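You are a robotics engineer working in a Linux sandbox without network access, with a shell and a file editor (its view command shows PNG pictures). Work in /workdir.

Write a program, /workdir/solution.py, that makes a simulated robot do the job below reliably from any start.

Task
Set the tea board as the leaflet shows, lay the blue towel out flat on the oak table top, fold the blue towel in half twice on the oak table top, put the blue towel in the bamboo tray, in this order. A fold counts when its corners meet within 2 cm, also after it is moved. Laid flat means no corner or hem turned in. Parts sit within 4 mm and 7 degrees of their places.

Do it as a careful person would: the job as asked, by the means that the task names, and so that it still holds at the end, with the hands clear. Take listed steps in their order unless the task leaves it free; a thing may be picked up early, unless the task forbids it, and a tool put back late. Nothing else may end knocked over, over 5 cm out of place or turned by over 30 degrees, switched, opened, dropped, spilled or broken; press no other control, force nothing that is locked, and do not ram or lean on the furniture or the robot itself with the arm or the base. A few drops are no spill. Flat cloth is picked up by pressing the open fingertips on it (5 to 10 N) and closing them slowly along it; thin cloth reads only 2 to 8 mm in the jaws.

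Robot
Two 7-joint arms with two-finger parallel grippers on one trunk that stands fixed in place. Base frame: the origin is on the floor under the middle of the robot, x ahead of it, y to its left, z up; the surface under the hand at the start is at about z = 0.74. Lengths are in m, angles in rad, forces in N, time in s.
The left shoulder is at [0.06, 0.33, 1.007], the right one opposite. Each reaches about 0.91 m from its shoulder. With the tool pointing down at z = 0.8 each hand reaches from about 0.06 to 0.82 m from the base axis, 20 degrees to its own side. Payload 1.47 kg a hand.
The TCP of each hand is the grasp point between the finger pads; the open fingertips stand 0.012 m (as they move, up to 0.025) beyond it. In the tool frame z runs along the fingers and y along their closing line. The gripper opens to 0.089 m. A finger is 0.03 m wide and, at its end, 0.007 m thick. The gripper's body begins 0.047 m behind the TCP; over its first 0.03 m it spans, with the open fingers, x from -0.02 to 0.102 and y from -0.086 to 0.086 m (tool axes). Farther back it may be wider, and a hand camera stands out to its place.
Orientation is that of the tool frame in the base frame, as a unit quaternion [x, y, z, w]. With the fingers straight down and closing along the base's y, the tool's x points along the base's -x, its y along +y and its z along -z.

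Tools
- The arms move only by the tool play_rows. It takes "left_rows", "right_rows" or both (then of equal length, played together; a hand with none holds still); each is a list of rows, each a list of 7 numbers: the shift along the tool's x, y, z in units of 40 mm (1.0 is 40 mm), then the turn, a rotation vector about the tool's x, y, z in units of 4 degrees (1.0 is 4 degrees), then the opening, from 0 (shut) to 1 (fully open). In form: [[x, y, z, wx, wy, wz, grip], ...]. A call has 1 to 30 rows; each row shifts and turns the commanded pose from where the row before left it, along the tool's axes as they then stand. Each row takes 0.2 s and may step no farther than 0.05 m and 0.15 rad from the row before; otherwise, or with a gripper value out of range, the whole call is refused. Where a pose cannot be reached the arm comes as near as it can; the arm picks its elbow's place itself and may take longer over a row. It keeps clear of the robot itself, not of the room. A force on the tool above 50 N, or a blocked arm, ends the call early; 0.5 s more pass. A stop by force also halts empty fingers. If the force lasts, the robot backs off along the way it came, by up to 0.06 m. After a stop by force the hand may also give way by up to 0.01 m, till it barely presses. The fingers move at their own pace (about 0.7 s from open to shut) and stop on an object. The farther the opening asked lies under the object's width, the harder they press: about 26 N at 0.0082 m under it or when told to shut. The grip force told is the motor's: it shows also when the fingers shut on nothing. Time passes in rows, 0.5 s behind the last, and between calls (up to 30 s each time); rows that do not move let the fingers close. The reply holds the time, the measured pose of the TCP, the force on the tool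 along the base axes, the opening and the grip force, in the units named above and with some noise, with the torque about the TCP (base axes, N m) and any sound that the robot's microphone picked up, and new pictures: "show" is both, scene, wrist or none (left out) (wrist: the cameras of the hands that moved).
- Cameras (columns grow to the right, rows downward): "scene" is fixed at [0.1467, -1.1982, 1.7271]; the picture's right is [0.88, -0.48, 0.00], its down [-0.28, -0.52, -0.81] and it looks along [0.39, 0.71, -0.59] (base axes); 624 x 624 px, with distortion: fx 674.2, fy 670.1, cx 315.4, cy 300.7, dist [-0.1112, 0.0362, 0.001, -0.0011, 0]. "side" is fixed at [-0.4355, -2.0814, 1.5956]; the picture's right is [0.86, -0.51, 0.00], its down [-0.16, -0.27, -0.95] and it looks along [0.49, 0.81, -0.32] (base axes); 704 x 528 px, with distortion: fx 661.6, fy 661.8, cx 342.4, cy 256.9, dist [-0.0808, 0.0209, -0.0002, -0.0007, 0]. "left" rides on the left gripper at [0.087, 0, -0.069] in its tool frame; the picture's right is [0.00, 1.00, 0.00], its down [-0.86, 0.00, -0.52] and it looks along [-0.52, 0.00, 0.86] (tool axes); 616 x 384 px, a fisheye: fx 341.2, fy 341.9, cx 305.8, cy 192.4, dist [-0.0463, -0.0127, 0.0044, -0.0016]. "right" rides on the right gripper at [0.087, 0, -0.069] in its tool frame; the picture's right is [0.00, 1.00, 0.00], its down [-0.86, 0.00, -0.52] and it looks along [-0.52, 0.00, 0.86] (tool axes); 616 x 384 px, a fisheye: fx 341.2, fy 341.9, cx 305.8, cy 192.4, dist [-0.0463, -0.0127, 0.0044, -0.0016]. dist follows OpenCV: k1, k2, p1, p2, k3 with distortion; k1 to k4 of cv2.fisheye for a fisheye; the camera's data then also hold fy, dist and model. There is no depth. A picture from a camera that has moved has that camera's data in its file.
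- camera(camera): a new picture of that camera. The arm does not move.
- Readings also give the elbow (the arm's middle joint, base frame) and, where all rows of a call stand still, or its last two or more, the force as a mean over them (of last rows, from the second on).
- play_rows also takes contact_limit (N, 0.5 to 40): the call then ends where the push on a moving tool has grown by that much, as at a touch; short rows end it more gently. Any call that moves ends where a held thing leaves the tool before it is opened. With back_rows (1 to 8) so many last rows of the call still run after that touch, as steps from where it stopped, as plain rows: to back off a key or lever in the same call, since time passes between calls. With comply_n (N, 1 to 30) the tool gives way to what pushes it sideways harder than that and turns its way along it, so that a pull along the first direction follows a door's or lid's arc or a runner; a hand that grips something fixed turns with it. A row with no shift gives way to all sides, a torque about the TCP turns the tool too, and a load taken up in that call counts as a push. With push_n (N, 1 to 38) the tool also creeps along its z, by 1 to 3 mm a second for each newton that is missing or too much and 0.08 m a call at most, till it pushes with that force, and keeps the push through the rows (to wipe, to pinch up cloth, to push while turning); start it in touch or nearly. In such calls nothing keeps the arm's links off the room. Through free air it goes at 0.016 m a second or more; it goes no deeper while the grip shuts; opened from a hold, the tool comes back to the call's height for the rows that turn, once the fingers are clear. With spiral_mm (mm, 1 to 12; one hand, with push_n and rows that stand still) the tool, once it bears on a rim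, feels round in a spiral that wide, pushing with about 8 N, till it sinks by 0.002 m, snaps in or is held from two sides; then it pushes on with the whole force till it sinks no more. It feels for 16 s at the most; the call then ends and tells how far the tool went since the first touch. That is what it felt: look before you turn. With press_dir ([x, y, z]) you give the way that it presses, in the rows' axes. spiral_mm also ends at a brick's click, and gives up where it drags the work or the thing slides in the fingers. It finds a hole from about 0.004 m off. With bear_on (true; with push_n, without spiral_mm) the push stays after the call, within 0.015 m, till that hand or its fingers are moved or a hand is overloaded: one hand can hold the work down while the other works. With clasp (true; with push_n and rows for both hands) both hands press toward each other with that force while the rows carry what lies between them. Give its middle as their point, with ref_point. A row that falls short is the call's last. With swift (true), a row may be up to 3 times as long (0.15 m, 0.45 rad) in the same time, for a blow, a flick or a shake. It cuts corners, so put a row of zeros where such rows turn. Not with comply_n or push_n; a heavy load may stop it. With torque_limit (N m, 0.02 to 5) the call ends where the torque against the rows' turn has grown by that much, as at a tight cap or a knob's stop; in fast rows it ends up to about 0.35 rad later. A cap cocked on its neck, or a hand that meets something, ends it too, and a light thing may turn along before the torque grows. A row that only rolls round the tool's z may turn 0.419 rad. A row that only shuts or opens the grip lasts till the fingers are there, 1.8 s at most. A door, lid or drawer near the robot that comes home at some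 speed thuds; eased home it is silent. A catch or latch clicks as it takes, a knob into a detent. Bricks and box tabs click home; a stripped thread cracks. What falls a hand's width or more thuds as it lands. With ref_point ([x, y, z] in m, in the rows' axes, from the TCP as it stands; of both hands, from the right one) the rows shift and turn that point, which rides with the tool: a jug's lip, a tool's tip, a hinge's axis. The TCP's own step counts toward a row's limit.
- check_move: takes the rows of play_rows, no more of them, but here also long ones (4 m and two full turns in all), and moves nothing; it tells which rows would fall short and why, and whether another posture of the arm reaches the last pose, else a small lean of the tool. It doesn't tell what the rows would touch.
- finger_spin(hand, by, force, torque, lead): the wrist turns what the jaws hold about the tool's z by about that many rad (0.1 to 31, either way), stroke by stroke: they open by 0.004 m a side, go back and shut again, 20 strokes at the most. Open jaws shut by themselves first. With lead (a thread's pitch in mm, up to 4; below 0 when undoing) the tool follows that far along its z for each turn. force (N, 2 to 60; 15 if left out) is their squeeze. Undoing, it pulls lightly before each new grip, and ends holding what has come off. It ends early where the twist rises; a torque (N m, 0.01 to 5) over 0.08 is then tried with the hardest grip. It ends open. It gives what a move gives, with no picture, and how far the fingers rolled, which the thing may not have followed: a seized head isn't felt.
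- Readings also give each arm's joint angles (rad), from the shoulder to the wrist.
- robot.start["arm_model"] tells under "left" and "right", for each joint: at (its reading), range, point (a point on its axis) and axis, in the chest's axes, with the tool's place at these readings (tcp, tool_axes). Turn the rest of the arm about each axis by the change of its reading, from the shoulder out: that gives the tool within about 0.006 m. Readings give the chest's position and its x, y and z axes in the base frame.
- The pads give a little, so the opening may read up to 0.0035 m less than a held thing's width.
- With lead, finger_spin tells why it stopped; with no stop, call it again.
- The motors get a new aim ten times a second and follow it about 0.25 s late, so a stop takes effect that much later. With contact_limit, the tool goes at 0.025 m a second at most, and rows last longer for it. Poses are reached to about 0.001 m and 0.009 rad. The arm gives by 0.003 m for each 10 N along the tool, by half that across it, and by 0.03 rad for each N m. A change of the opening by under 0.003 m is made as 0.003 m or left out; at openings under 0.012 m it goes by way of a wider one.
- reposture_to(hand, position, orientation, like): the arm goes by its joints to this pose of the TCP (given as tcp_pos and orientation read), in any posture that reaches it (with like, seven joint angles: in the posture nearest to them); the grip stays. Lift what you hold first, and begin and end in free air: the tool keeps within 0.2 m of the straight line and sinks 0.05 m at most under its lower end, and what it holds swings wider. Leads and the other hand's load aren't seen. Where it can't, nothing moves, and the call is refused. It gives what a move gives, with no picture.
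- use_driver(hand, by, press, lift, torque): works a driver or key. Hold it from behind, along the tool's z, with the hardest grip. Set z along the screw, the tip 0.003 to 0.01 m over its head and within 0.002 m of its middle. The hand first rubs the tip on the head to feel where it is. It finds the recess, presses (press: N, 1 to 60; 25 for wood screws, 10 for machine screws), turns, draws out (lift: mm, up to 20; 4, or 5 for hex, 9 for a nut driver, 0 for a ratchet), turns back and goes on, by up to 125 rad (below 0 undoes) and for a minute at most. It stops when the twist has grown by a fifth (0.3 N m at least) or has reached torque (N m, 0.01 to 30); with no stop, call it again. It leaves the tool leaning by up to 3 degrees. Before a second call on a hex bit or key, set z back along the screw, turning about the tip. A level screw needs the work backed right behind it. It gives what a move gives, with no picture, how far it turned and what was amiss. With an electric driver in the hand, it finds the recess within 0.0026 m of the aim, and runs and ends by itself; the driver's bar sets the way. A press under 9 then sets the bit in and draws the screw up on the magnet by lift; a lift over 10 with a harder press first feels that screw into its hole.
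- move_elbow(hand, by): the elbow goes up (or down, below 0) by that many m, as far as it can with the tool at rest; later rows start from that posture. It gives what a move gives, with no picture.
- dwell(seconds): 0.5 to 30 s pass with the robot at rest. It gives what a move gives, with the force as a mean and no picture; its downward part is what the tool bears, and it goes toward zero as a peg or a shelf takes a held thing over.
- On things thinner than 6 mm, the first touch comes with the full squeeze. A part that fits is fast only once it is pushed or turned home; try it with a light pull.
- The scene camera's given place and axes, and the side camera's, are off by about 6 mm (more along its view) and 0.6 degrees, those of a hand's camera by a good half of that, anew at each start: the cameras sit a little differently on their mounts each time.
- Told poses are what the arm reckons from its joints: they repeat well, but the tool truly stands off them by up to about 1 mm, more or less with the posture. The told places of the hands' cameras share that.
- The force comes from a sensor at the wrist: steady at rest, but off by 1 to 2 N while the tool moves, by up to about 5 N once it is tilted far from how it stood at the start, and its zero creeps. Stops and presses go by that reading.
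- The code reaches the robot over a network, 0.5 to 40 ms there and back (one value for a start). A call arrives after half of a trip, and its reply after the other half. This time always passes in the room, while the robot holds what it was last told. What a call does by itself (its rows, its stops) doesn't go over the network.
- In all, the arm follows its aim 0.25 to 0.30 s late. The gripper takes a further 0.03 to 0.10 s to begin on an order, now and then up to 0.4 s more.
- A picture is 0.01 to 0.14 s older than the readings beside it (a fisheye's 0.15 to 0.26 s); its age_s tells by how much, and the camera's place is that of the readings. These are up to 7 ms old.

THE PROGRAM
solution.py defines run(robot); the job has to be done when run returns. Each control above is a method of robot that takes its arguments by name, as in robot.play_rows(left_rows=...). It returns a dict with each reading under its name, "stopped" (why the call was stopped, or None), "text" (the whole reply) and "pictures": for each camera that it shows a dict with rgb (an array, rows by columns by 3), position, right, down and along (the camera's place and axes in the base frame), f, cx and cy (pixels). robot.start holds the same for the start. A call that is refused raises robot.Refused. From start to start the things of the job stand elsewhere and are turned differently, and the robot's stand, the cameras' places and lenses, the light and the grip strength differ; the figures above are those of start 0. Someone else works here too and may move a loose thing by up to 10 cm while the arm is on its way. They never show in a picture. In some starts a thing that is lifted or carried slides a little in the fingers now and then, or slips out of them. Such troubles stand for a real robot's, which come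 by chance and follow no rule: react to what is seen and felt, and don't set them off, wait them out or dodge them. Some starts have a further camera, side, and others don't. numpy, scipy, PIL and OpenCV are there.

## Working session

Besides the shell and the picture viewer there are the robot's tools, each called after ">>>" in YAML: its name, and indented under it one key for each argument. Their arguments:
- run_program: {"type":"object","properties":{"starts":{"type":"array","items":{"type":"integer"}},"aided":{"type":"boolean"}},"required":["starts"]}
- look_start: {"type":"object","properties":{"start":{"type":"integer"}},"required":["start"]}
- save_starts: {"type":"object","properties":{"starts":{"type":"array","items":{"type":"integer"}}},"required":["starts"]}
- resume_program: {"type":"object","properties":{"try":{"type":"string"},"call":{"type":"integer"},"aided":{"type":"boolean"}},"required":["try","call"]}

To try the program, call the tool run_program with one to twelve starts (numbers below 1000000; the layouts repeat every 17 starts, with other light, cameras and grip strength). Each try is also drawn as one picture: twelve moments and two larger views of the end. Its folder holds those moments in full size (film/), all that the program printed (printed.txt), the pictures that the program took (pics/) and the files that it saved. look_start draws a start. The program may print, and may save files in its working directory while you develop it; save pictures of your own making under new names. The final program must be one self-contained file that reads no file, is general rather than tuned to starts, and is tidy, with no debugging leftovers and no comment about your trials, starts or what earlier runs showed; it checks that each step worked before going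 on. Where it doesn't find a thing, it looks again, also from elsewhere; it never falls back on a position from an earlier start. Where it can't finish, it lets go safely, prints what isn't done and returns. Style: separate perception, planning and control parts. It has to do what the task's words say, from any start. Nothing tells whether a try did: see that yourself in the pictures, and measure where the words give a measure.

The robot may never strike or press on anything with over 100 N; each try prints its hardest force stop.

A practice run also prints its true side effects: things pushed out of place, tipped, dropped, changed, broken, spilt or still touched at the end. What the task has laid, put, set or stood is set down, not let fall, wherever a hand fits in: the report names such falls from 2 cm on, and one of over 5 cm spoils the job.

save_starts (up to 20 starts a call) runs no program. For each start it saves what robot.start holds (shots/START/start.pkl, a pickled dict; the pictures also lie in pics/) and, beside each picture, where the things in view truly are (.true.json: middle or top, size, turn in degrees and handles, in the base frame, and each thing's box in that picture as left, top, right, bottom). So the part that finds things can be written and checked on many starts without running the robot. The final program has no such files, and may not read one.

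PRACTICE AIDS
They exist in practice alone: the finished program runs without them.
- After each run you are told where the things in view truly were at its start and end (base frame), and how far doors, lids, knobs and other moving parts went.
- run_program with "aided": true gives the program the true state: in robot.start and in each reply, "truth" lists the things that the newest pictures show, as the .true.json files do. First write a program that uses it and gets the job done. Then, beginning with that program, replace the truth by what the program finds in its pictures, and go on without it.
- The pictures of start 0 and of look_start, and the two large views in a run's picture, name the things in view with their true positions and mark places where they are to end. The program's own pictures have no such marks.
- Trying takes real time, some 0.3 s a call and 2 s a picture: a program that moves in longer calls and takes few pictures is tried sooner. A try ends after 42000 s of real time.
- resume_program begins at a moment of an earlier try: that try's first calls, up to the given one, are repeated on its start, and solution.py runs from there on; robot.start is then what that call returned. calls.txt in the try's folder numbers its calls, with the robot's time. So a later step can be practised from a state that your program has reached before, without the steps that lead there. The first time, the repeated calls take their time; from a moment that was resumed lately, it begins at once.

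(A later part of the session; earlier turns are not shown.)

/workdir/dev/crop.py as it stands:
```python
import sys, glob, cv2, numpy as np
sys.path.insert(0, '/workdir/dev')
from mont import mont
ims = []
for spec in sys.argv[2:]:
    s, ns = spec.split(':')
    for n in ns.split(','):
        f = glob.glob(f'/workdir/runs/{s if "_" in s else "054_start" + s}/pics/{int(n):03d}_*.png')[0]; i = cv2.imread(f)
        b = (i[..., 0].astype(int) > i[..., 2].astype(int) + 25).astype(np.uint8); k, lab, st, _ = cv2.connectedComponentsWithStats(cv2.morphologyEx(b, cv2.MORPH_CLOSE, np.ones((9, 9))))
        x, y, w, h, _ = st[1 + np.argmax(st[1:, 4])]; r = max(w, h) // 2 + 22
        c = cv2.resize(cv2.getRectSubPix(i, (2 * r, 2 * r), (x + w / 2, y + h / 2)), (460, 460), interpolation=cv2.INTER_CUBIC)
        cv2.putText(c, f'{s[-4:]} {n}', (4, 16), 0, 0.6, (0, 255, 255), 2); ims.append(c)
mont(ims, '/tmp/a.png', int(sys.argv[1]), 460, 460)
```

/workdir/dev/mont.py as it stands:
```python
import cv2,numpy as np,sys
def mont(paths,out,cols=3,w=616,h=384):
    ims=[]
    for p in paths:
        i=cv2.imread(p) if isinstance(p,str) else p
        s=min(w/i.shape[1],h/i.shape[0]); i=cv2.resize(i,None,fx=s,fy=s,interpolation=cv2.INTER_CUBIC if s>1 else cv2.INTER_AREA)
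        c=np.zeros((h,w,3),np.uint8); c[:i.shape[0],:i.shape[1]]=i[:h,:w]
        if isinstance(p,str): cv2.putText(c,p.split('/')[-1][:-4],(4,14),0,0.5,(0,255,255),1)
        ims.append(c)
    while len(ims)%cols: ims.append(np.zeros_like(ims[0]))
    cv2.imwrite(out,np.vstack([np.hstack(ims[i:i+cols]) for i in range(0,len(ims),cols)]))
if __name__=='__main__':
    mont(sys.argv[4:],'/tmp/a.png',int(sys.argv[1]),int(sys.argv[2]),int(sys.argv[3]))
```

View /tmp/a.png

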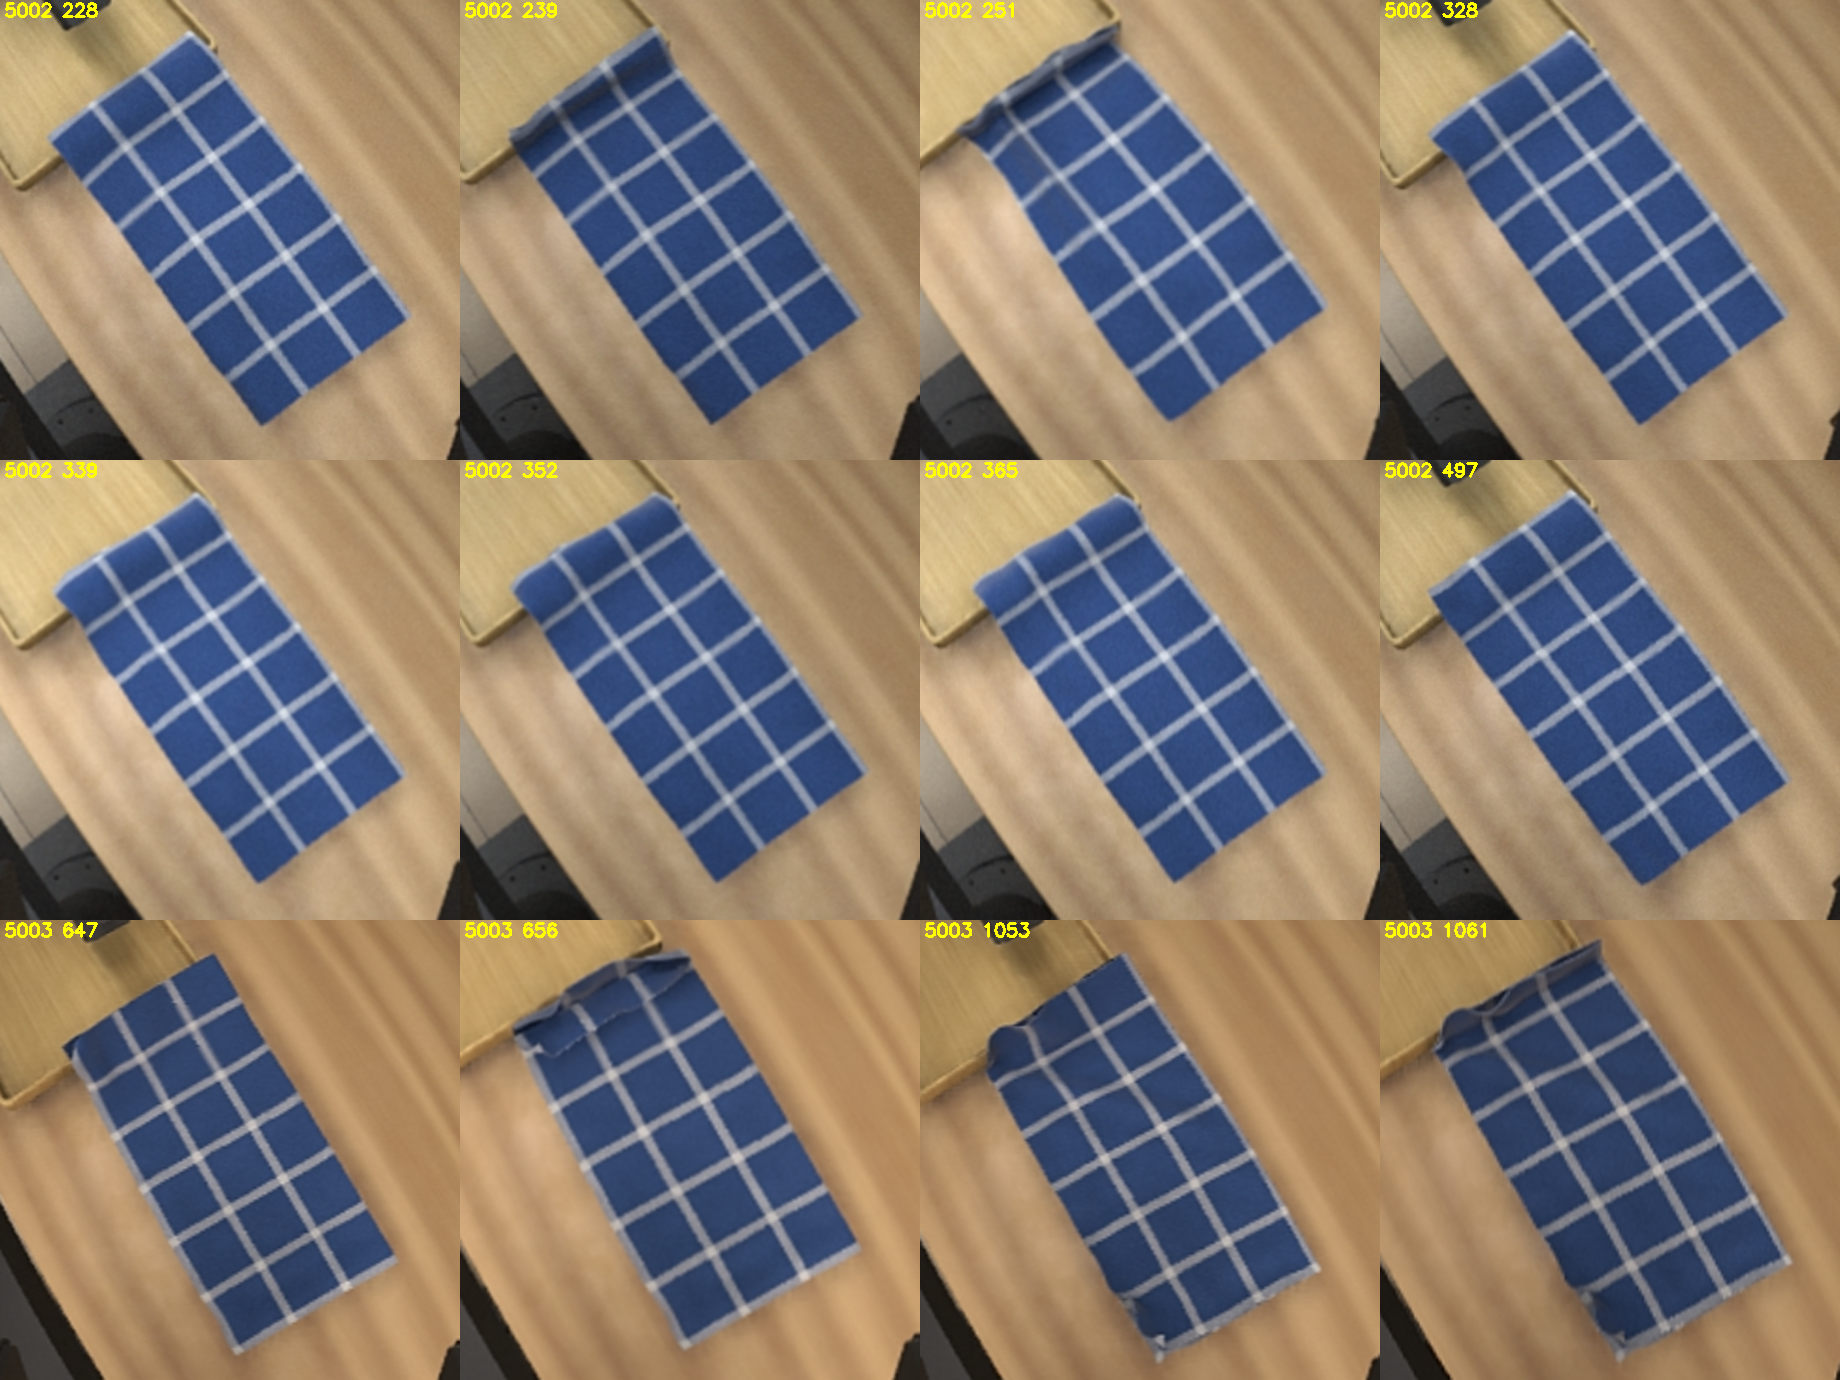

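```bash
cd /workdir; (python3 dev/offline.py 054_start5010 | cut -c1-130 > /tmp/o1.txt) & (python3 dev/offline.py 054_start5006 | cut -c1-130 > /tmp/o2.txt); wait; cat /tmp/o1.txt /tmp/o2.txt
```

```text
== 054_start5010
140 area 0.26 whole 1 open 0 flat 0 sides [178 142 176 124] gaps [14 21  9 16] rag 14 @ [0.47 0.1 ] | 126r 131r 137r
165 area 0.69 whole 0 open 0 flat 0 sides [244 240 298 203] gaps [20 16  8 20] rag 35 @ [0.36 0.05] | 144r
167 area 0.68 whole 1 open 0 flat 0 sides [238 240 302 204] gaps [22 15  8 25] rag 34 @ [0.36 0.05] | 
188 area 0.96 whole 0 open 0 flat 0 sides [282 293 293 286] gaps [4 6 5 5] rag 10 @ [0.53 0.07] | 171r
190 area 0.96 whole 1 open 1 flat 0 sides [282 294 292 285] gaps [4 6 6 3] rag 9 @ [0.53 0.07] | 
198 area 0.97 whole 1 open 1 flat 0 sides [287 293 295 283] gaps [4 6 6 5] rag 11 @ [0.54 0.07] | 
219 area 0.97 whole 1 open 1 flat 0 sides [275 296 287 296] gaps [ 1  5 13  1] rag 14 @ [0.41 0.07] | 201r
228 area 0.99 whole 0 open 0 flat 0 sides [285 296 296 295] gaps [ 6  5 12  4] rag 9 @ [0.42 0.09] | 
230 area 0.99 whole 1 open 1 flat 0 sides [285 296 297 295] gaps [ 7  4 13  4] rag 9 @ [0.42 0.09] | 
250 area 0.98 whole 1 open 1 flat 0 sides [297 294 284 289] gaps [8 4 6 2] rag 6 @ [0.46 0.05] | 233r
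257 area 1.00 whole 1 open 1 flat 1 sides [294 288 293 298] gaps [6 7 1 5] rag 6 @ [0.44 0.07] | 
272 area 0.53 whole 1 open 0 flat 0 sides [148 303 151 298] gaps [4 1 1 2] rag 3 @ [0.4  0.14] | 261r
274 area 0.53 whole 1 open 0 flat 0 sides [147 302 153 300] gaps [4 1 1 4] rag 4 @ [0.4  0.14] | 
284 area 0.26 whole 1 open 0 flat 0 sides [146 154 150 151] gaps [6 4 3 4] rag 4 @ [0.4  0.06] | 
303 area 0.23 whole 1 open 0 flat 0 sides [129 150 129 150] gaps [2 3 3 0] rag 3 @ [0.39 0.35] | 294l
== 054_start5006
118 area 0.24 whole 1 open 0 flat 0  @ [0.43 0.02] | 107r 113r 116r
121 area 0.22 whole 1 open 0 flat 0  @ [0.43 0.02] | 
156 area 0.23 whole 1 open 0 flat 0  @ [0.43 0.02] | 141r 145r 152r
180 area 0.45 whole 0 open 0 flat 0 sides [241 129 275 178] gaps [15 17  9 10] rag 24 @ [ 0.32 -0.05] | 159r
182 area 0.44 whole 1 open 0 flat 0 sides [227 125 280 185] gaps [14  8 10 13] rag 18 @ [ 0.32 -0.04] | 
203 area 0.55 whole 1 open 0 flat 0  @ [ 0.57 -0.08] | 185r
205 area 0.55 whole 1 open 0 flat 0  @ [ 0.57 -0.08] | 
227 area 1.00 whole 1 open 1 flat 0 sides [294 288 294 299] gaps [4 4 3 8] rag 5 @ [ 0.41 -0.04] | 209r
236 area 1.00 whole 1 open 1 flat 1 sides [292 289 296 299] gaps [5 4 4 5] rag 4 @ [ 0.4  -0.03] | 
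251 area 0.53 whole 1 open 0 flat 0 sides [300 144 306 154] gaps [4 3 0 2] rag 2 @ [0.39 0.04] | 239r
253 area 0.53 whole 1 open 0 flat 0 sides [300 144 305 153] gaps [5 3 0 1] rag 4 @ [0.39 0.04] | 
264 area 0.27 whole 1 open 0 flat 0 sides [154 157 150 152] gaps [ 4 14  2  2] rag 10 @ [ 0.39 -0.04] | 
291 area 0.40 whole 1 open 0 flat 0  @ [ 0.36 -0.2 ] | 275r
312 area 0.36 whole 1 open 0 flat 0  @ [ 0.31 -0.09] | 295r
333 area 0.60 whole 1 open 0 flat 0  @ [ 0.37 -0.09] | 316r
354 area 0.81 whole 1 open 0 flat 0 sides [274 227 284 278] gaps [20  2  4  7] rag 19 @ [ 0.52 -0.06] | 337r
374 area 0.96 whole 1 open 1 flat 0 sides [292 285 290 285] gaps [9 4 4 0] rag 10 @ [ 0.51 -0.05] | 357r
382 area 0.96 whole 1 open 1 flat 0 sides [289 281 287 295] gaps [7 6 6 8] rag 7 @ [ 0.53 -0.04] | 
389 area 0.95 whole 1 open 1 flat 0 sides [291 278 290 290] gaps [7 6 6 2] rag 7 @ [ 0.53 -0.04] | 
396 area 0.94 whole 1 open 1 flat 0 sides [294 277 277 298] gaps [7 9 3 8] rag 16 @ [ 0.54 -0.03] | 
404 area 0.94 whole 1 open 1 flat 0 sides [294 277 282 290] gaps [6 5 5 7] rag 11 @ [ 0.53 -0.04] | 
409 area 0.94 whole 1 open 1 flat 0 sides [293 278 282 291] gaps [6 5 4 7] rag 10 @ [ 0.53 -0.04] | 407r
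414 area 0.94 whole 1 open 1 flat 0 sides [293 281 282 288] gaps [6 5 6 5] rag 8 @ [ 0.53 -0.04] | 412r
420 area 0.94 whole 1 open 1 flat 0 sides [294 279 282 290] gaps [7 5 5 6] rag 10 @ [ 0.53 -0.04] | 418r
439 area 0.46 whole 1 open 0 flat 0  @ [ 0.42 -0.06] | 422l
460 area 0.96 whole 1 open 1 flat 0 sides [280 295 288 291] gaps [4 4 7 5] rag 7 @ [ 0.53 -0.04] | 442r
470 area 0.95 whole 1 open 1 flat 0 sides [270 290 300 291] gaps [ 5  2 14  5] rag 11 @ [ 0.53 -0.04] | 
478 area 0.93 whole 1 open 0 flat 0 sides [266 278 308 296] gaps [10  4 19  5] rag 15 @ [ 0.54 -0.03] | 
498 area 0.97 whole 1 open 0 flat 0 sides [268 294 301 294] gaps [1 8 9 8] rag 20 @ [ 0.42 -0.04] | 481r
518 area 0.99 whole 1 open 1 flat 0 sides [297 293 294 290] gaps [ 6  4 10  7] rag 8 @ [ 0.46 -0.05] | 501r
525 area 0.99 whole 1 open 1 flat 0 sides [289 290 297 295] gaps [ 4  9 10  5] rag 9 @ [ 0.46 -0.05] | 
532 area 1.00 whole 1 open 1 flat 0 sides [293 294 294 297] gaps [ 3 12  7  6] rag 9 @ [ 0.47 -0.06] | 
539 area 0.99 whole 1 open 1 flat 0 sides [297 293 289 292] gaps [ 6  5 11  1] rag 9 @ [ 0.48 -0.06] | 
558 area 0.99 whole 1 open 1 flat 0 sides [297 294 289 286] gaps [ 4 14  1  3] rag 10 @ [ 0.44 -0.04] | 542r
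565 area 1.00 whole 1 open 1 flat 0 sides [296 293 293 293] gaps [ 3 10  1  2] rag 8 @ [ 0.44 -0.05] | 
586 area 0.97 whole 1 open 1 flat 0 sides [284 285 294 297] gaps [12  5  0  4] rag 8 @ [ 0.45 -0.05] | 568r
593 area 0.99 whole 1 open 1 flat 0 sides [295 297 292 288] gaps [ 3 11  4  1] rag 8 @ [ 0.46 -0.05] | 
601 area 1.00 whole 1 open 1 flat 0 sides [296 292 293 293] gaps [ 3 10  2  3] rag 7 @ [ 0.45 -0.06] | 
621 area 0.96 whole 1 open 1 flat 0 sides [295 280 296 279] gaps [5 1 2 1] rag 5 @ [ 0.54 -0.04] | 605r
628 area 0.92 whole 1 open 0 flat 0 sides [259 288 292 297] gaps [6 2 9 6] rag 8 @ [ 0.55 -0.03] | 
647 area 0.91 whole 1 open 0 flat 0 sides [297 262 297 269] gaps [11  2  7  1] rag 9 @ [ 0.41 -0.04] | 632r
667 area 0.97 whole 0 open 0 flat 0 sides [299 299 286 277] gaps [9 1 9 2] rag 13 @ [ 0.46 -0.05] | 650r
669 area 0.97 whole 1 open 1 flat 0 sides [299 299 286 277] gaps [10  3  9  1] rag 12 @ [ 0.46 -0.05] | 
676 area 0.99 whole 1 open 1 flat 0 sides [292 290 293 298] gaps [2 7 3 9] rag 6 @ [ 0.47 -0.05] | 
683 area 1.00 whole 1 open 1 flat 0 sides [289 293 295 299] gaps [3 6 3 8] rag 5 @ [ 0.46 -0.03] | 
705 area 0.99 whole 1 open 1 flat 0 sides [302 293 285 290] gaps [10  2  1  5] rag 7 @ [ 0.46 -0.05] | 686r
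712 area 1.00 whole 1 open 1 flat 0 sides [299 290 290 292] gaps [9 3 3 3] rag 6 @ [ 0.44 -0.04] | 
733 area 0.98 whole 1 open 1 flat 0 sides [297 285 277 300] gaps [2 4 2 8] rag 16 @ [ 0.45 -0.05] | 715r
740 area 1.00 whole 1 open 1 flat 0 sides [291 290 297 298] gaps [2 1 3 8] rag 5 @ [ 0.46 -0.04] | 
747 area 1.00 whole 1 open 1 flat 1 sides [291 293 294 297] gaps [2 1 2 6] rag 4 @ [ 0.45 -0.03] | 
760 area 0.53 whole 1 open 0 flat 0 sides [144 309 152 301] gaps [1 1 2 4] rag 5 @ [0.39 0.04] | 750r
762 area 0.53 whole 1 open 0 flat 0 sides [144 309 152 302] gaps [2 1 2 5] rag 4 @ [0.39 0.04] | 
773 area 0.27 whole 1 open 0 flat 0 sides [153 148 153 153] gaps [6 8 2 4] rag 5 @ [ 0.39 -0.04] | 
791 area 0.25 whole 1 open 0 flat 0 sides [140 155 134 152] gaps [2 6 2 1] rag 5 @ [0.38 0.25] | 783l
```

```bash
cd /workdir; python3 dev/crop.py 4 5010:257,274,284,303 5006:747,762,773,791 5004:0 2>/dev/null || python3 dev/crop.py 4 5010:257,274,284,303 5006:747,762,773,791; for s in 5001 5002 5004 5005 5007 5008 5009 5011; do ls runs/054_start$s/pics | grep right.png | sort -n | tail -2 | tr '\n' ' '; echo; done
```

```text
221_right.png 241_right.png 
507_right.png 525_right.png 
580_right.png 599_right.png 
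459_right.png 478_right.png 
537_right.png 556_right.png 
937_right.png 956_right.png 
261_right.png 281_right.png 
265_right.png 284_right.png 
```

View /tmp/a.png

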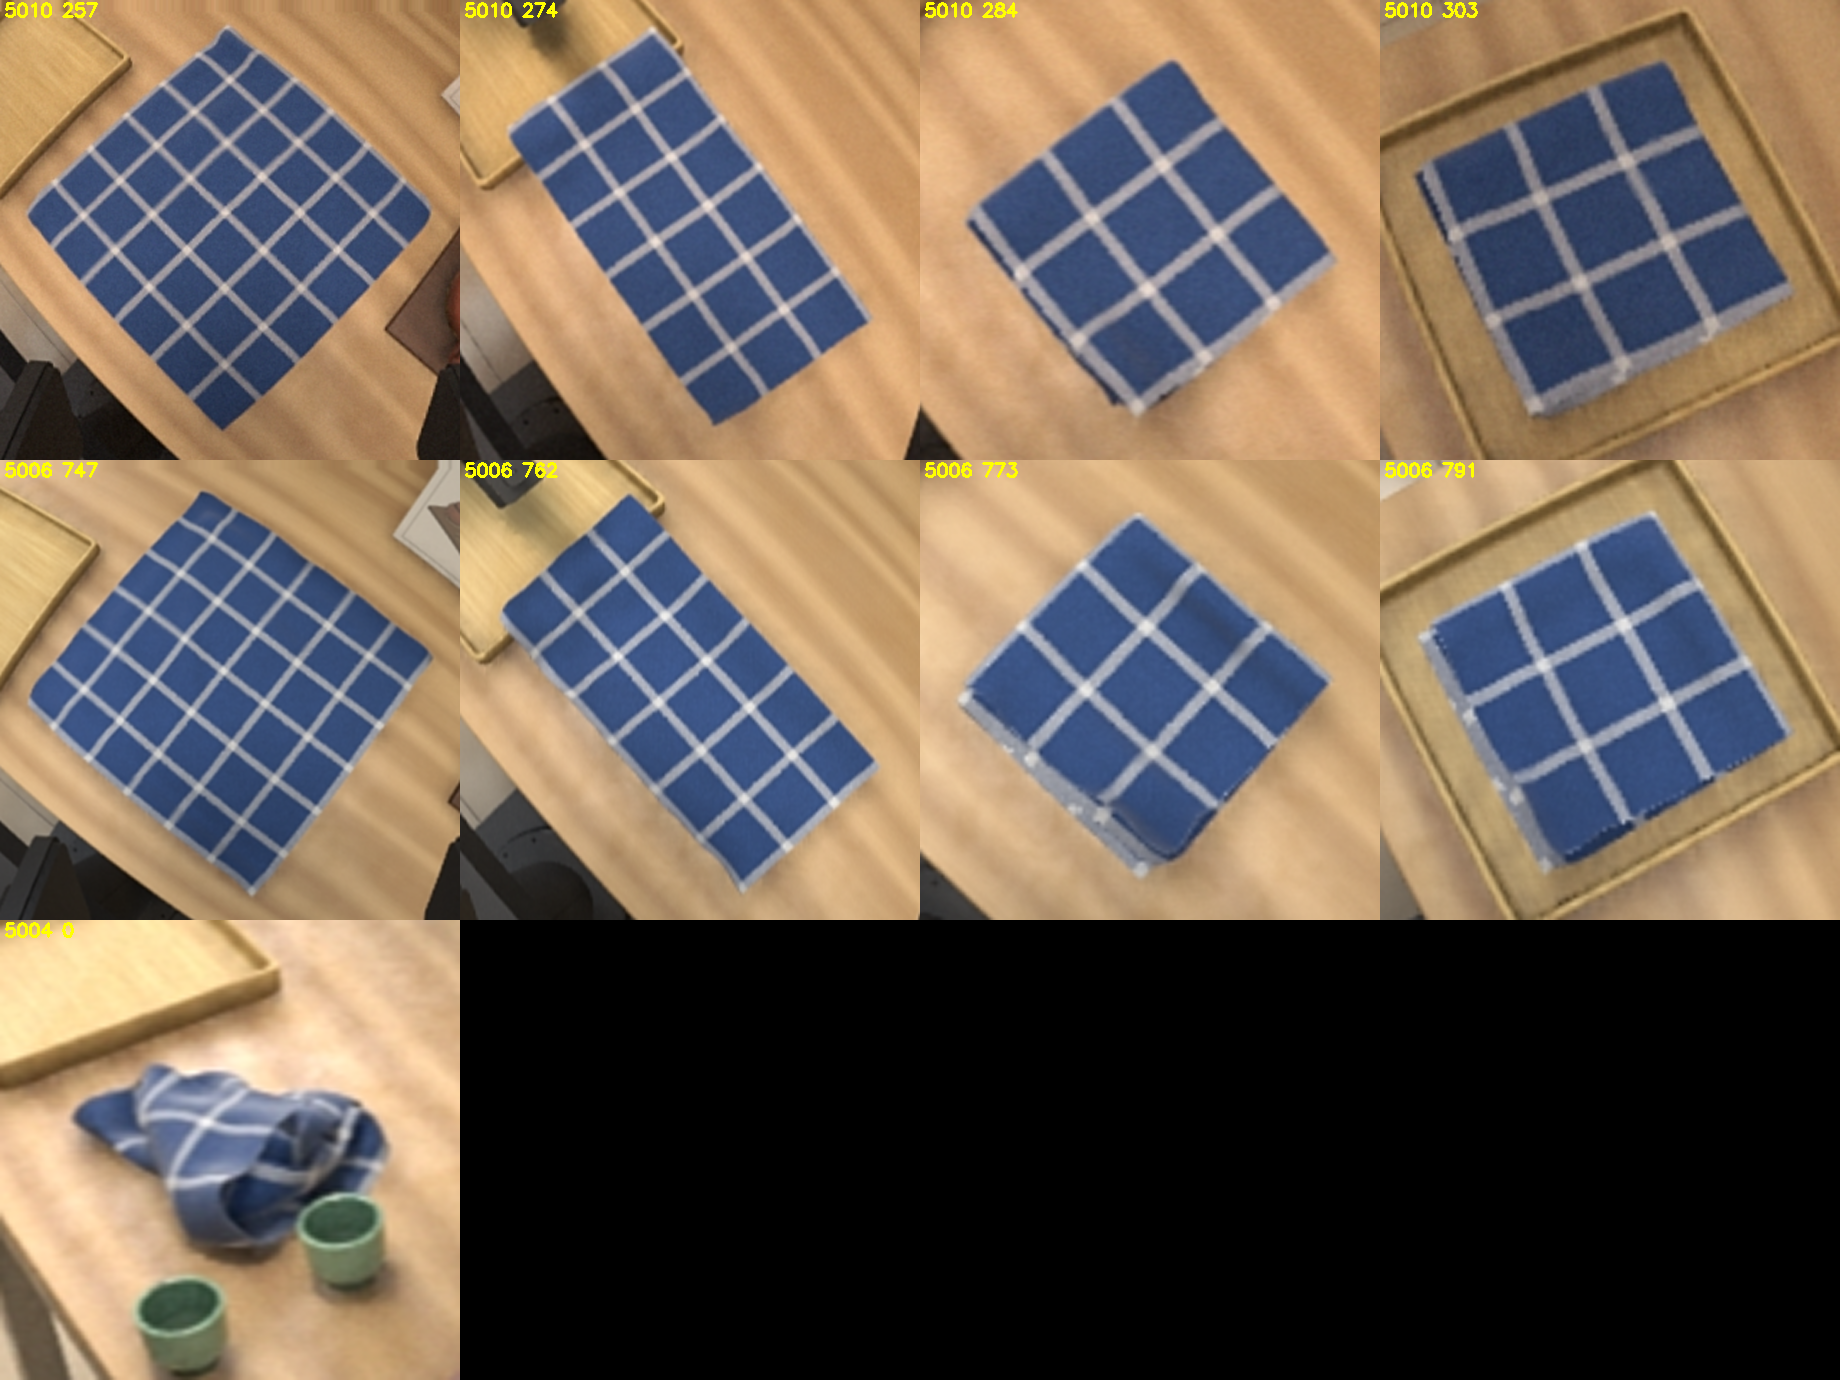

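```bash
cd /workdir; grep -h -c "" /dev/null; for r in runs/04[7-9]* runs/05[0-3]*; do grep -H -i "pat" $r/printed.txt | cut -c6-230; done | head -70
```

```text
0
```

```bash
cd /workdir; ls runs | cut -c1-3 | uniq -c | tail -12 | tr '\n' ' '; grep -n "pat" dev/exp3[6-9].py dev/exp4*.py dev/*.py | grep -v "path\|patch" | cut -c1-200 | sort -u | head -20; tail -25 runs/050_start2649/printed.txt | cut -c1-220
```

```text
      1 043       1 044      12 045       5 046      12 047       1 048       1 049      12 050       1 051       1 052       1 053      12 054 dev/base0.py:3:from scipy.spatial.transform import Rotation as Rot
dev/exp26.py:25:    if v['pat']:
dev/exp26.py:27:        pat(towel, spy, c + 0.008 * heading(way) + 0.012 * spine_side, way, 'patted'); print('PATTED', worst(spy))
dev/exp26.py:28:BASE = dict(depth=0.042, gap=0.007, aside=0.0, thick=0.0048, push=14, pinned=1.0, height=0.04, lean=0.0, pat=False)
dev/exp26.py:29:VARIANTS = {36: dict(pat=True), 37: dict(lean=0.5, height=0.045), 38: dict(aside=-0.02, depth=0.05, pinned=0.6)}
dev/exp26.py:2:def pat(towel, spy, point, way, tag):
dev/exp36.py:41:            poses = plan_pats(cloth, towel.open_side, hand, towel.around, A.pose(hand).yaw, depths)
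dev/exp36.py:46:                out.append('%.2f/%.1f' % (1000 * (H.pat(hand, pose) - st.z), A.force(hand)[2]))
dev/exp38.py:37:        pat, meet = H.pat, towel.corners_meet
dev/exp38.py:38:        def patted(hand, pose):
dev/exp38.py:39:            h = pat(hand, pose); S['pats'].append('%.2f/%.1f' % (1000 * (h - st.z), st.arms.force(hand)[2])); return h
dev/exp38.py:40:        H.pat = patted
dev/exp38.py:42:            cloth = towel.cloth; S['pats'] = []
dev/exp38.py:46:            print('PROBE', towel.stage, c.round(4).tolist(), round(angle_of(d), 3), ' '.join(S['pats']), ok, 'D', worst(spy), towel_text(spy))
dev/mock.py:3:from scipy.spatial.transform import Rotation
dev/stage.py:4:for pat in sys.argv[2:]:
dev/stage.py:5:  for d in sorted(glob.glob('/workdir/runs/' + pat)):
dev/stk.py:1:"""own corners relative to the frame corner (u along x-ish side, v along y-ish side), before and after pats"""
```

```bash
cd /workdir; for r in runs/047* runs/05[0-3]*; do grep -h "PROBE" $r/printed.txt | sed -e 's/\[[-0-9., ]*\]//' | cut -c1-150 | sed "s|^|${r:5:3}${r:14} |"; done | head -70
```

```text
(no output)
```

```bash
cd /workdir; ls runs/050_start2649; wc -c runs/050*/printed.txt | head -4; ls rep | tail -30; grep -l PROBE rep/* 2>/dev/null | head; cat dev/stk.py | head -30
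```

```text
calls.txt
film.png
log.txt
printed.txt
solution.py
state
trace.txt
0 runs/050_start2486/printed.txt
0 runs/050_start2505/printed.txt
0 runs/050_start2524/printed.txt
0 runs/050_start2543/printed.txt
rep.py
"""own corners relative to the frame corner (u along x-ish side, v along y-ish side), before and after pats"""
import sys, glob, re, json, numpy as np
for run in sys.argv[1:]:
  for f in sorted(glob.glob(f'/workdir/runs/{run}_start*/log.txt')):
    L = open(f).read().split('\n')
    for i, l in enumerate(L):
        if l.startswith('CORNER'):
            parts = re.findall(r'\[\[.*?\]\]', l); F = np.array(json.loads(parts[0])); C0 = np.array(json.loads(parts[1]))
            c = np.array(json.loads(re.search(r'\[[^\[\]]*\]', l).group(0)))
            pr = [x for x in L[i:i + 8] if x.startswith('PROBE')]
            if not pr: continue
            C1 = np.array(json.loads(pr[0][pr[0].index('[['):]))
            k = np.argmin(np.linalg.norm(F - c, axis=1)); e = [F[k - 1] - c, F[(k + 1) % 4] - c]; e.sort(key=lambda v: -abs(v[0])); n = [np.linalg.norm(v) for v in e]
            S = np.sort(np.linalg.norm(np.roll(F, 1, 0) - F, axis=1))
            def show(C):
                D = 1000 * np.linalg.norm(C[:, None] - C, axis=-1).max()
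                return 'D%4.1f ' % D + ' '.join('(%3.0f %3.0f %2.0f)' % (1000 * (p[:2] - c) @ e[0] / n[0], 1000 * (p[:2] - c) @ e[1] / n[1], 1000 * (p[2] - .74)) for p in C)
            h = [float(x.split('/')[0]) for x in pr[0].split() if '/' in x]
            print(f[-12:-8], l.split()[1], 'w%3.0f l%3.0f' % (1000 * n[0], 1000 * n[1]), show(C0), '|', show(C1), '|', ' '.join('%.1f' % (x - 5 * (l.split()[1] == '3')) for x in h))
```

```bash
cd /workdir; for r in runs/047* runs/05[0-3]*; do grep -h "PROBE" $r/log.txt 2>/dev/null | sed -e 's/\[[-0-9., ]*\]//' | cut -c1-110 | sed "s|^|${r:5:3} ${r:14} |"; done | head -60; python3 dev/stk.py 047 | cut -c1-220 | head -40
```

```text
047 2256 PROBE 2  0.795 3.70/3.6 4.30/3.6 3.80/5.3 3.60/5.1 3.40/5.0 D 13.9 open 0.26 top 0.757  d01 6 d12 14 d23 9 d30
047 2256 PROBE 3  0.774 8.40/3.9 9.10/4.6 9.00/3.8 8.80/3.7 8.40/5.1 D 11.5 open 0.27 top 0.759  d01 4 d12 10 d23 10 d3
047 2256 PROBE 2  0.77 3.40/4.6 4.50/4.7 4.00/5.3 4.00/5.2 3.50/5.0 D 13.5 open 0.26 top 0.758  d01 7 d12 8 d23 13 d30 
047 2256 PROBE 3  0.794 8.20/4.4 9.40/6.2 9.30/4.0 9.10/4.3 8.60/6.4 D 10.1 open 0.26 top 0.760  d01 9 d12 3 d23 8 d30 
047 2292 PROBE 2  0.805 3.10/5.9 4.10/5.0 3.70/4.9 3.70/3.7 3.60/4.9 D 18.1 open 0.27 top 0.758  d01 16 d12 18 d23 5 d3
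047 2292 PROBE 3  0.823 8.20/6.0 8.80/5.1 8.10/4.0 7.70/4.6 7.40/4.7 D 28.1 open 0.26 top 0.765  d01 12 d12 16 d23 26 d
047 2292 PROBE 2  0.796 3.60/5.6 3.40/4.8 3.00/4.4 3.00/4.7 2.60/4.7 D 32.0 open 0.26 top 0.771  d01 13 d12 13 d23 32 d
047 2310 PROBE 2  0.763 3.10/4.3 3.70/4.3 2.70/5.0 1.80/5.2 1.40/5.3 D 24.4 open 0.27 top 0.758  d01 23 d12 3 d23 23 d3
047 2310 PROBE 3  0.802 7.30/5.4 8.70/3.6 8.50/5.2 8.30/5.4 8.40/3.5 D 13.6 open 0.26 top 0.763  d01 13 d12 3 d23 12 d3
047 2328 PROBE 2  0.767 3.10/4.2 4.10/5.2 3.60/4.0 3.40/5.2 3.50/3.7 D 14.0 open 0.25 top 0.759  d01 6 d12 13 d23 2 d30
047 2328 PROBE 3  0.796 7.80/5.5 9.10/4.9 8.80/4.7 8.70/4.6 8.40/4.9 D 8.3 open 0.26 top 0.761  d01 2 d12 7 d23 4 d30 8
047 2328 PROBE 2  0.777 3.20/5.2 3.90/4.9 3.70/4.0 3.30/5.7 3.10/5.6 D 16.2 open 0.27 top 0.758  d01 5 d12 13 d23 2 d30
047 2328 PROBE 3  0.791 7.90/5.7 8.90/5.2 9.10/5.2 8.50/5.1 8.30/4.9 D 6.7 open 0.27 top 0.763  d01 4 d12 6 d23 2 d30 5
047 2346 PROBE 2  0.797 3.10/4.7 3.30/4.4 2.80/5.5 2.20/4.6 1.50/4.5 D 23.2 open 0.26 top 0.759  d01 7 d12 23 d23 9 d30
047 2346 PROBE 3  0.806 8.20/5.2 8.70/4.6 8.20/4.5 7.90/4.6 7.60/4.9 D 12.7 open 0.26 top 0.762  d01 4 d12 13 d23 10 d3
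047 2400 PROBE 2  0.819 2.70/4.7 3.40/4.9 2.80/5.0 2.60/5.1 2.10/4.7 D 17.2 open 0.27 top 0.759  d01 6 d12 14 d23 9 d30
047 2400 PROBE 3  0.802 7.60/4.4 8.60/5.7 8.30/4.9 8.10/3.4 7.80/5.2 D 10.7 open 0.26 top 0.760  d01 7 d12 5 d23 9 d30 
047 2419 PROBE 2  0.812 3.40/5.6 4.10/5.2 3.60/5.3 3.30/4.6 2.70/4.6 D 14.5 open 0.25 top 0.763  d01 5 d12 14 d23 12 d3
047 2419 PROBE 3  0.834 8.30/3.8 9.50/4.1 9.00/4.1 8.50/5.1 8.20/5.2 D 12.8 open 0.26 top 0.766  d01 3 d12 12 d23 11 d3
047 2438 PROBE 2  0.789 3.30/5.0 3.70/4.5 2.80/4.7 2.20/5.2 1.50/5.1 D 23.7 open 0.26 top 0.758  d01 24 d12 9 d23 19 d3
047 2438 PROBE 3  0.871 8.10/4.5 8.90/6.0 8.60/4.8 8.70/5.2 8.40/4.4 D 13.2 open 0.26 top 0.762  d01 13 d12 6 d23 11 d3
050 2486 PROBE 2  0.786 2.90/5.6 3.50/5.0 2.80/4.9 True D 17.5 open 0.27 top 0.760  d01 13 d12 5 d23 17 d30 5 d02 15 d1
050 2486 PROBE 3  0.822 7.70/4.1 9.00/3.0 8.30/4.8 True D 12.7 open 0.26 top 0.762  d01 11 d12 6 d23 10 d30 4 d02 9 d13
050 2505 PROBE 2  0.769 3.00/4.1 4.20/4.9 3.70/5.2 True D 14.5 open 0.26 top 0.765  d01 14 d12 10 d23 11 d30 5 d02 14 d
050 2505 PROBE 2  0.767 3.00/5.8 3.80/5.1 3.40/5.4 True D 10.9 open 0.26 top 0.763  d01 11 d12 7 d23 4 d30 3 d02 5 d13 
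050 2524 PROBE 2  0.778 3.80/4.2 4.70/4.9 3.90/5.1 True D 16.0 open 0.27 top 0.760  d01 16 d12 4 d23 12 d30 9 d02 15 d1
050 2524 PROBE 3  0.866 8.20/5.4 9.20/4.6 8.80/5.3 True D 13.2 open 0.27 top 0.762  d01 13 d12 4 d23 9 d30 7 d02 13 d13
050 2543 PROBE 2  0.772 3.10/4.9 3.80/6.5 3.50/6.0 True D 14.2 open 0.26 top 0.759  d01 13 d12 5 d23 12 d30 3 d02 13 d1
050 2543 PROBE 3  0.807 7.60/3.8 9.10/5.4 8.80/3.9 True D 14.9 open 0.26 top 0.760  d01 14 d12 6 d23 12 d30 3 d02 13 d1
050 2561 PROBE 2  0.772 3.70/4.8 3.40/4.8 2.70/4.9 False D 34.2 open 0.24 top 0.768  d01 34 d12 17 d23 7 d30 11 d02 17 
050 2580 PROBE 2  0.791 2.90/4.8 3.60/5.0 2.90/5.1 True D 13.8 open 0.27 top 0.758  d01 13 d12 5 d23 12 d30 3 d02 14 d1
050 2580 PROBE 3  0.836 8.00/4.7 8.60/4.8 8.20/4.5 True D 12.4 open 0.26 top 0.761  d01 11 d12 5 d23 12 d30 5 d02 12 d1
050 2580 PROBE 2  0.807 2.90/5.1 3.60/4.9 3.10/5.1 True D 8.8 open 0.27 top 0.755  d01 9 d12 4 d23 9 d30 2 d02 9 d13 8 
050 2586 PROBE 2  0.814 3.40/4.4 4.30/4.5 3.70/4.7 True D 11.2 open 0.26 top 0.764  d01 7 d12 11 d23 10 d30 7 d02 6 d13
050 2602 PROBE 2  0.819 4.00/4.8 4.60/4.4 3.60/5.3 True D 17.1 open 0.26 top 0.762  d01 10 d12 5 d23 16 d30 12 d02 8 d1
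050 2602 PROBE 3  0.822 8.30/6.1 9.70/4.7 9.40/3.5 True D 10.0 open 0.26 top 0.764  d01 10 d12 5 d23 7 d30 9 d02 8 d13 
050 2627 PROBE 2  0.774 3.50/4.8 4.60/3.4 4.20/4.3 True D 8.6 open 0.25 top 0.755  d01 6 d12 7 d23 6 d30 9 d02 4 d13 7 
050 2649 PROBE 2  0.76 3.00/4.5 4.50/5.4 3.80/5.9 True D 14.7 open 0.26 top 0.756  d01 15 d12 5 d23 11 d30 3 d02 13 d13
050 2652 PROBE 2  0.798 2.80/5.2 3.70/5.0 3.20/4.9 True D 14.2 open 0.26 top 0.760  d01 5 d12 14 d23 12 d30 6 d02 10 d1
050 2652 PROBE 3  0.8 7.80/4.2 8.70/6.0 8.40/6.2 True D 11.1 open 0.26 top 0.762  d01 4 d12 10 d23 11 d30 7 d02 8 d13 4
050 2652 PROBE 2  0.777 2.70/4.4 3.60/5.3 3.50/5.9 True D 14.0 open 0.27 top 0.758  d01 14 d12 14 d23 13 d30 7 d02 13 d
050 2685 PROBE 2  0.779 2.90/4.7 4.10/4.3 3.40/5.9 True D 15.9 open 0.26 top 0.755  d01 4 d12 12 d23 8 d30 16 d02 12 d1
050 2685 PROBE 2  0.778 3.20/4.3 3.90/5.1 3.40/5.4 True D 10.5 open 0.25 top 0.771  d01 10 d12 2 d23 10 d30 6 d02 10 d1
2256 2 w145 l154 D15.7 (  5   9  1) ( -1  10  2) (  1  -0 13) ( -1   6 12) | D13.9 (  5   9  1) ( -1  10  1) ( -0  -2  8) ( -3   6  9) | 3.7 4.3 3.8 3.6 3.4
2256 3 w146 l152 D11.6 (  4   6  6) ( -0   4  7) ( -0  -1 15) ( -1   8 16) | D11.5 (  5   6  6) (  1   5  7) (  1  -1 15) ( -1   9 15) | 3.4 4.1 4.0 3.8 3.4
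2256 2 w147 l150 D16.2 ( -0   3 10) (  4   6  1) ( -3   8  1) (  1  -5  8) | D13.5 (  1   3  7) (  5   5  1) ( -2   7  1) (  0  -5  4) | 3.4 4.5 4.0 4.0 3.5
2256 3 w148 l145 D10.2 ( -0   1 14) (  4  -2  6) ( -0  -3  7) (  1  -9 12) | D10.1 (  1   1 13) (  4  -3  6) (  1  -3  7) (  2  -9 12) | 3.2 4.4 4.3 4.1 3.6
2292 2 w145 l149 D19.0 ( -1   1  1) ( -3  16  2) (  2  -0 11) ( -2   4 12) | D18.1 ( -1   1  1) ( -2  17  2) ( -1  -0  8) ( -3   5  8) | 3.1 4.1 3.7 3.7 3.6
2292 3 w146 l158 D29.3 (  0  -2  6) ( -1  10  7) (  5  -1 18) ( -2  25 17) | D28.1 (  1  -2  6) (  0  10  7) (  5  -1 17) ( -2  24 16) | 3.2 3.8 3.1 2.7 2.4
2292 2 w146 l155 D32.2 ( -1  13  1) (  2   3  1) ( -0  10 12) ( 30   6  1) | D32.0 ( -1  12  1) (  2  -1  1) ( -1  10  8) ( 30   6  1) | 3.6 3.4 3.0 3.0 2.6
2310 2 w149 l151 D23.9 ( 10  -1 14) (  5  16  1) (  2  15  2) (  6  -4 14) | D24.4 (  9  -4 10) (  6  16  1) (  3  15  2) (  6  -7  9) | 3.1 3.7 2.7 1.8 1.4
2310 3 w147 l149 D13.9 (  4  -1 19) (  3   3  6) (  1   1  7) (  2  -4 18) | D13.6 (  4  -1 18) (  4   3  6) (  2   1  7) (  3  -5 17) | 2.3 3.7 3.5 3.3 3.4
2328 2 w145 l148 D13.7 (  2   7  1) ( -1  11  2) ( -1  -0  9) (  1  -0 10) | D14.0 (  3   5  1) ( -0  10  2) (  0  -1  8) (  2  -2  9) | 3.1 4.1 3.6 3.4 3.5
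2328 3 w147 l151 D 8.2 ( -2   4  6) ( -2   6  8) ( -2  -0 12) (  0   4 14) | D 8.3 ( -1   4  6) ( -2   5  7) ( -1  -0 12) (  1   3 14) | 2.8 4.1 3.8 3.7 3.4
2328 2 w143 l149 D16.4 ( -2  -3 10) (  2  -0 14) ( -2  12  7) ( -0  13  8) | D16.2 ( -2  -4  8) ( -0  -1 11) ( -2  11  5) ( -1  12  7) | 3.2 3.9 3.7 3.3 3.1
2328 3 w144 l150 D 7.3 ( -1  -3 14) (  1   0 15) ( -2   3 10) ( -1   2 12) | D 6.7 ( -1  -3 13) (  2   0 14) ( -1   3 10) ( -0   2 11) | 2.9 3.9 4.1 3.5 3.3
2346 2 w146 l152 D21.4 (  5  17  1) ( -1  21  1) (  2  -0  4) (  0   7 10) | D23.2 (  5  17  1) ( -1  21  2) (  2  -2  2) (  0   5  7) | 3.1 3.3 2.8 2.2 1.5
2346 3 w149 l151 D13.6 (  1  10  6) ( -2  13  7) (  2   1 14) (  1  10 16) | D12.7 (  3   9  6) (  0  12  7) (  4   0 12) (  2   9 15) | 3.2 3.7 3.2 2.9 2.6
2400 2 w143 l154 D19.7 (  1  19  3) ( -0  16  8) (  0   1 11) (  9   8  9) | D17.2 (  1  17  1) ( -1  15  6) ( -2   1  7) (  5   7  7) | 2.7 3.4 2.8 2.6 2.1
2400 3 w145 l151 D11.3 (  2   7  6) (  1   4 12) (  2  -1 14) (  7   5 14) | D10.7 (  3   7  6) (  2   4 12) (  2  -1 13) (  7   6 14) | 2.6 3.6 3.3 3.1 2.8
2419 2 w147 l152 D15.0 (  0   7  1) (  4  11  3) (  5  -1 12) (  9  13 10) | D14.5 (  0   7  1) (  3  11  3) (  4  -1 11) (  6  11 10) | 3.4 4.1 3.6 3.3 2.7
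2419 3 w143 l153 D13.6 ( -5   6  6) ( -3   8  8) ( -1  -1 17) (  1   9 17) | D12.8 ( -4   6  6) ( -2   8  8) ( -0  -1 16) (  2  10 16) | 3.3 4.5 4.0 3.5 3.2
2438 2 w147 l152 D23.3 (  9  -3  8) (  6  19  1) ( -1  15  1) (  3  -0 10) | D23.7 (  9  -5  6) (  6  18  1) ( -2  14  1) (  3  -3  7) | 3.3 3.7 2.8 2.2 1.5
2438 3 w145 l152 D14.8 (  2   1 19) (  1   8  6) ( -4   4  7) ( -0   1 19) | D13.2 (  3   1 18) (  2   6  6) ( -3   4  7) ( -0  -0 17) | 3.1 3.9 3.6 3.7 3.4
```

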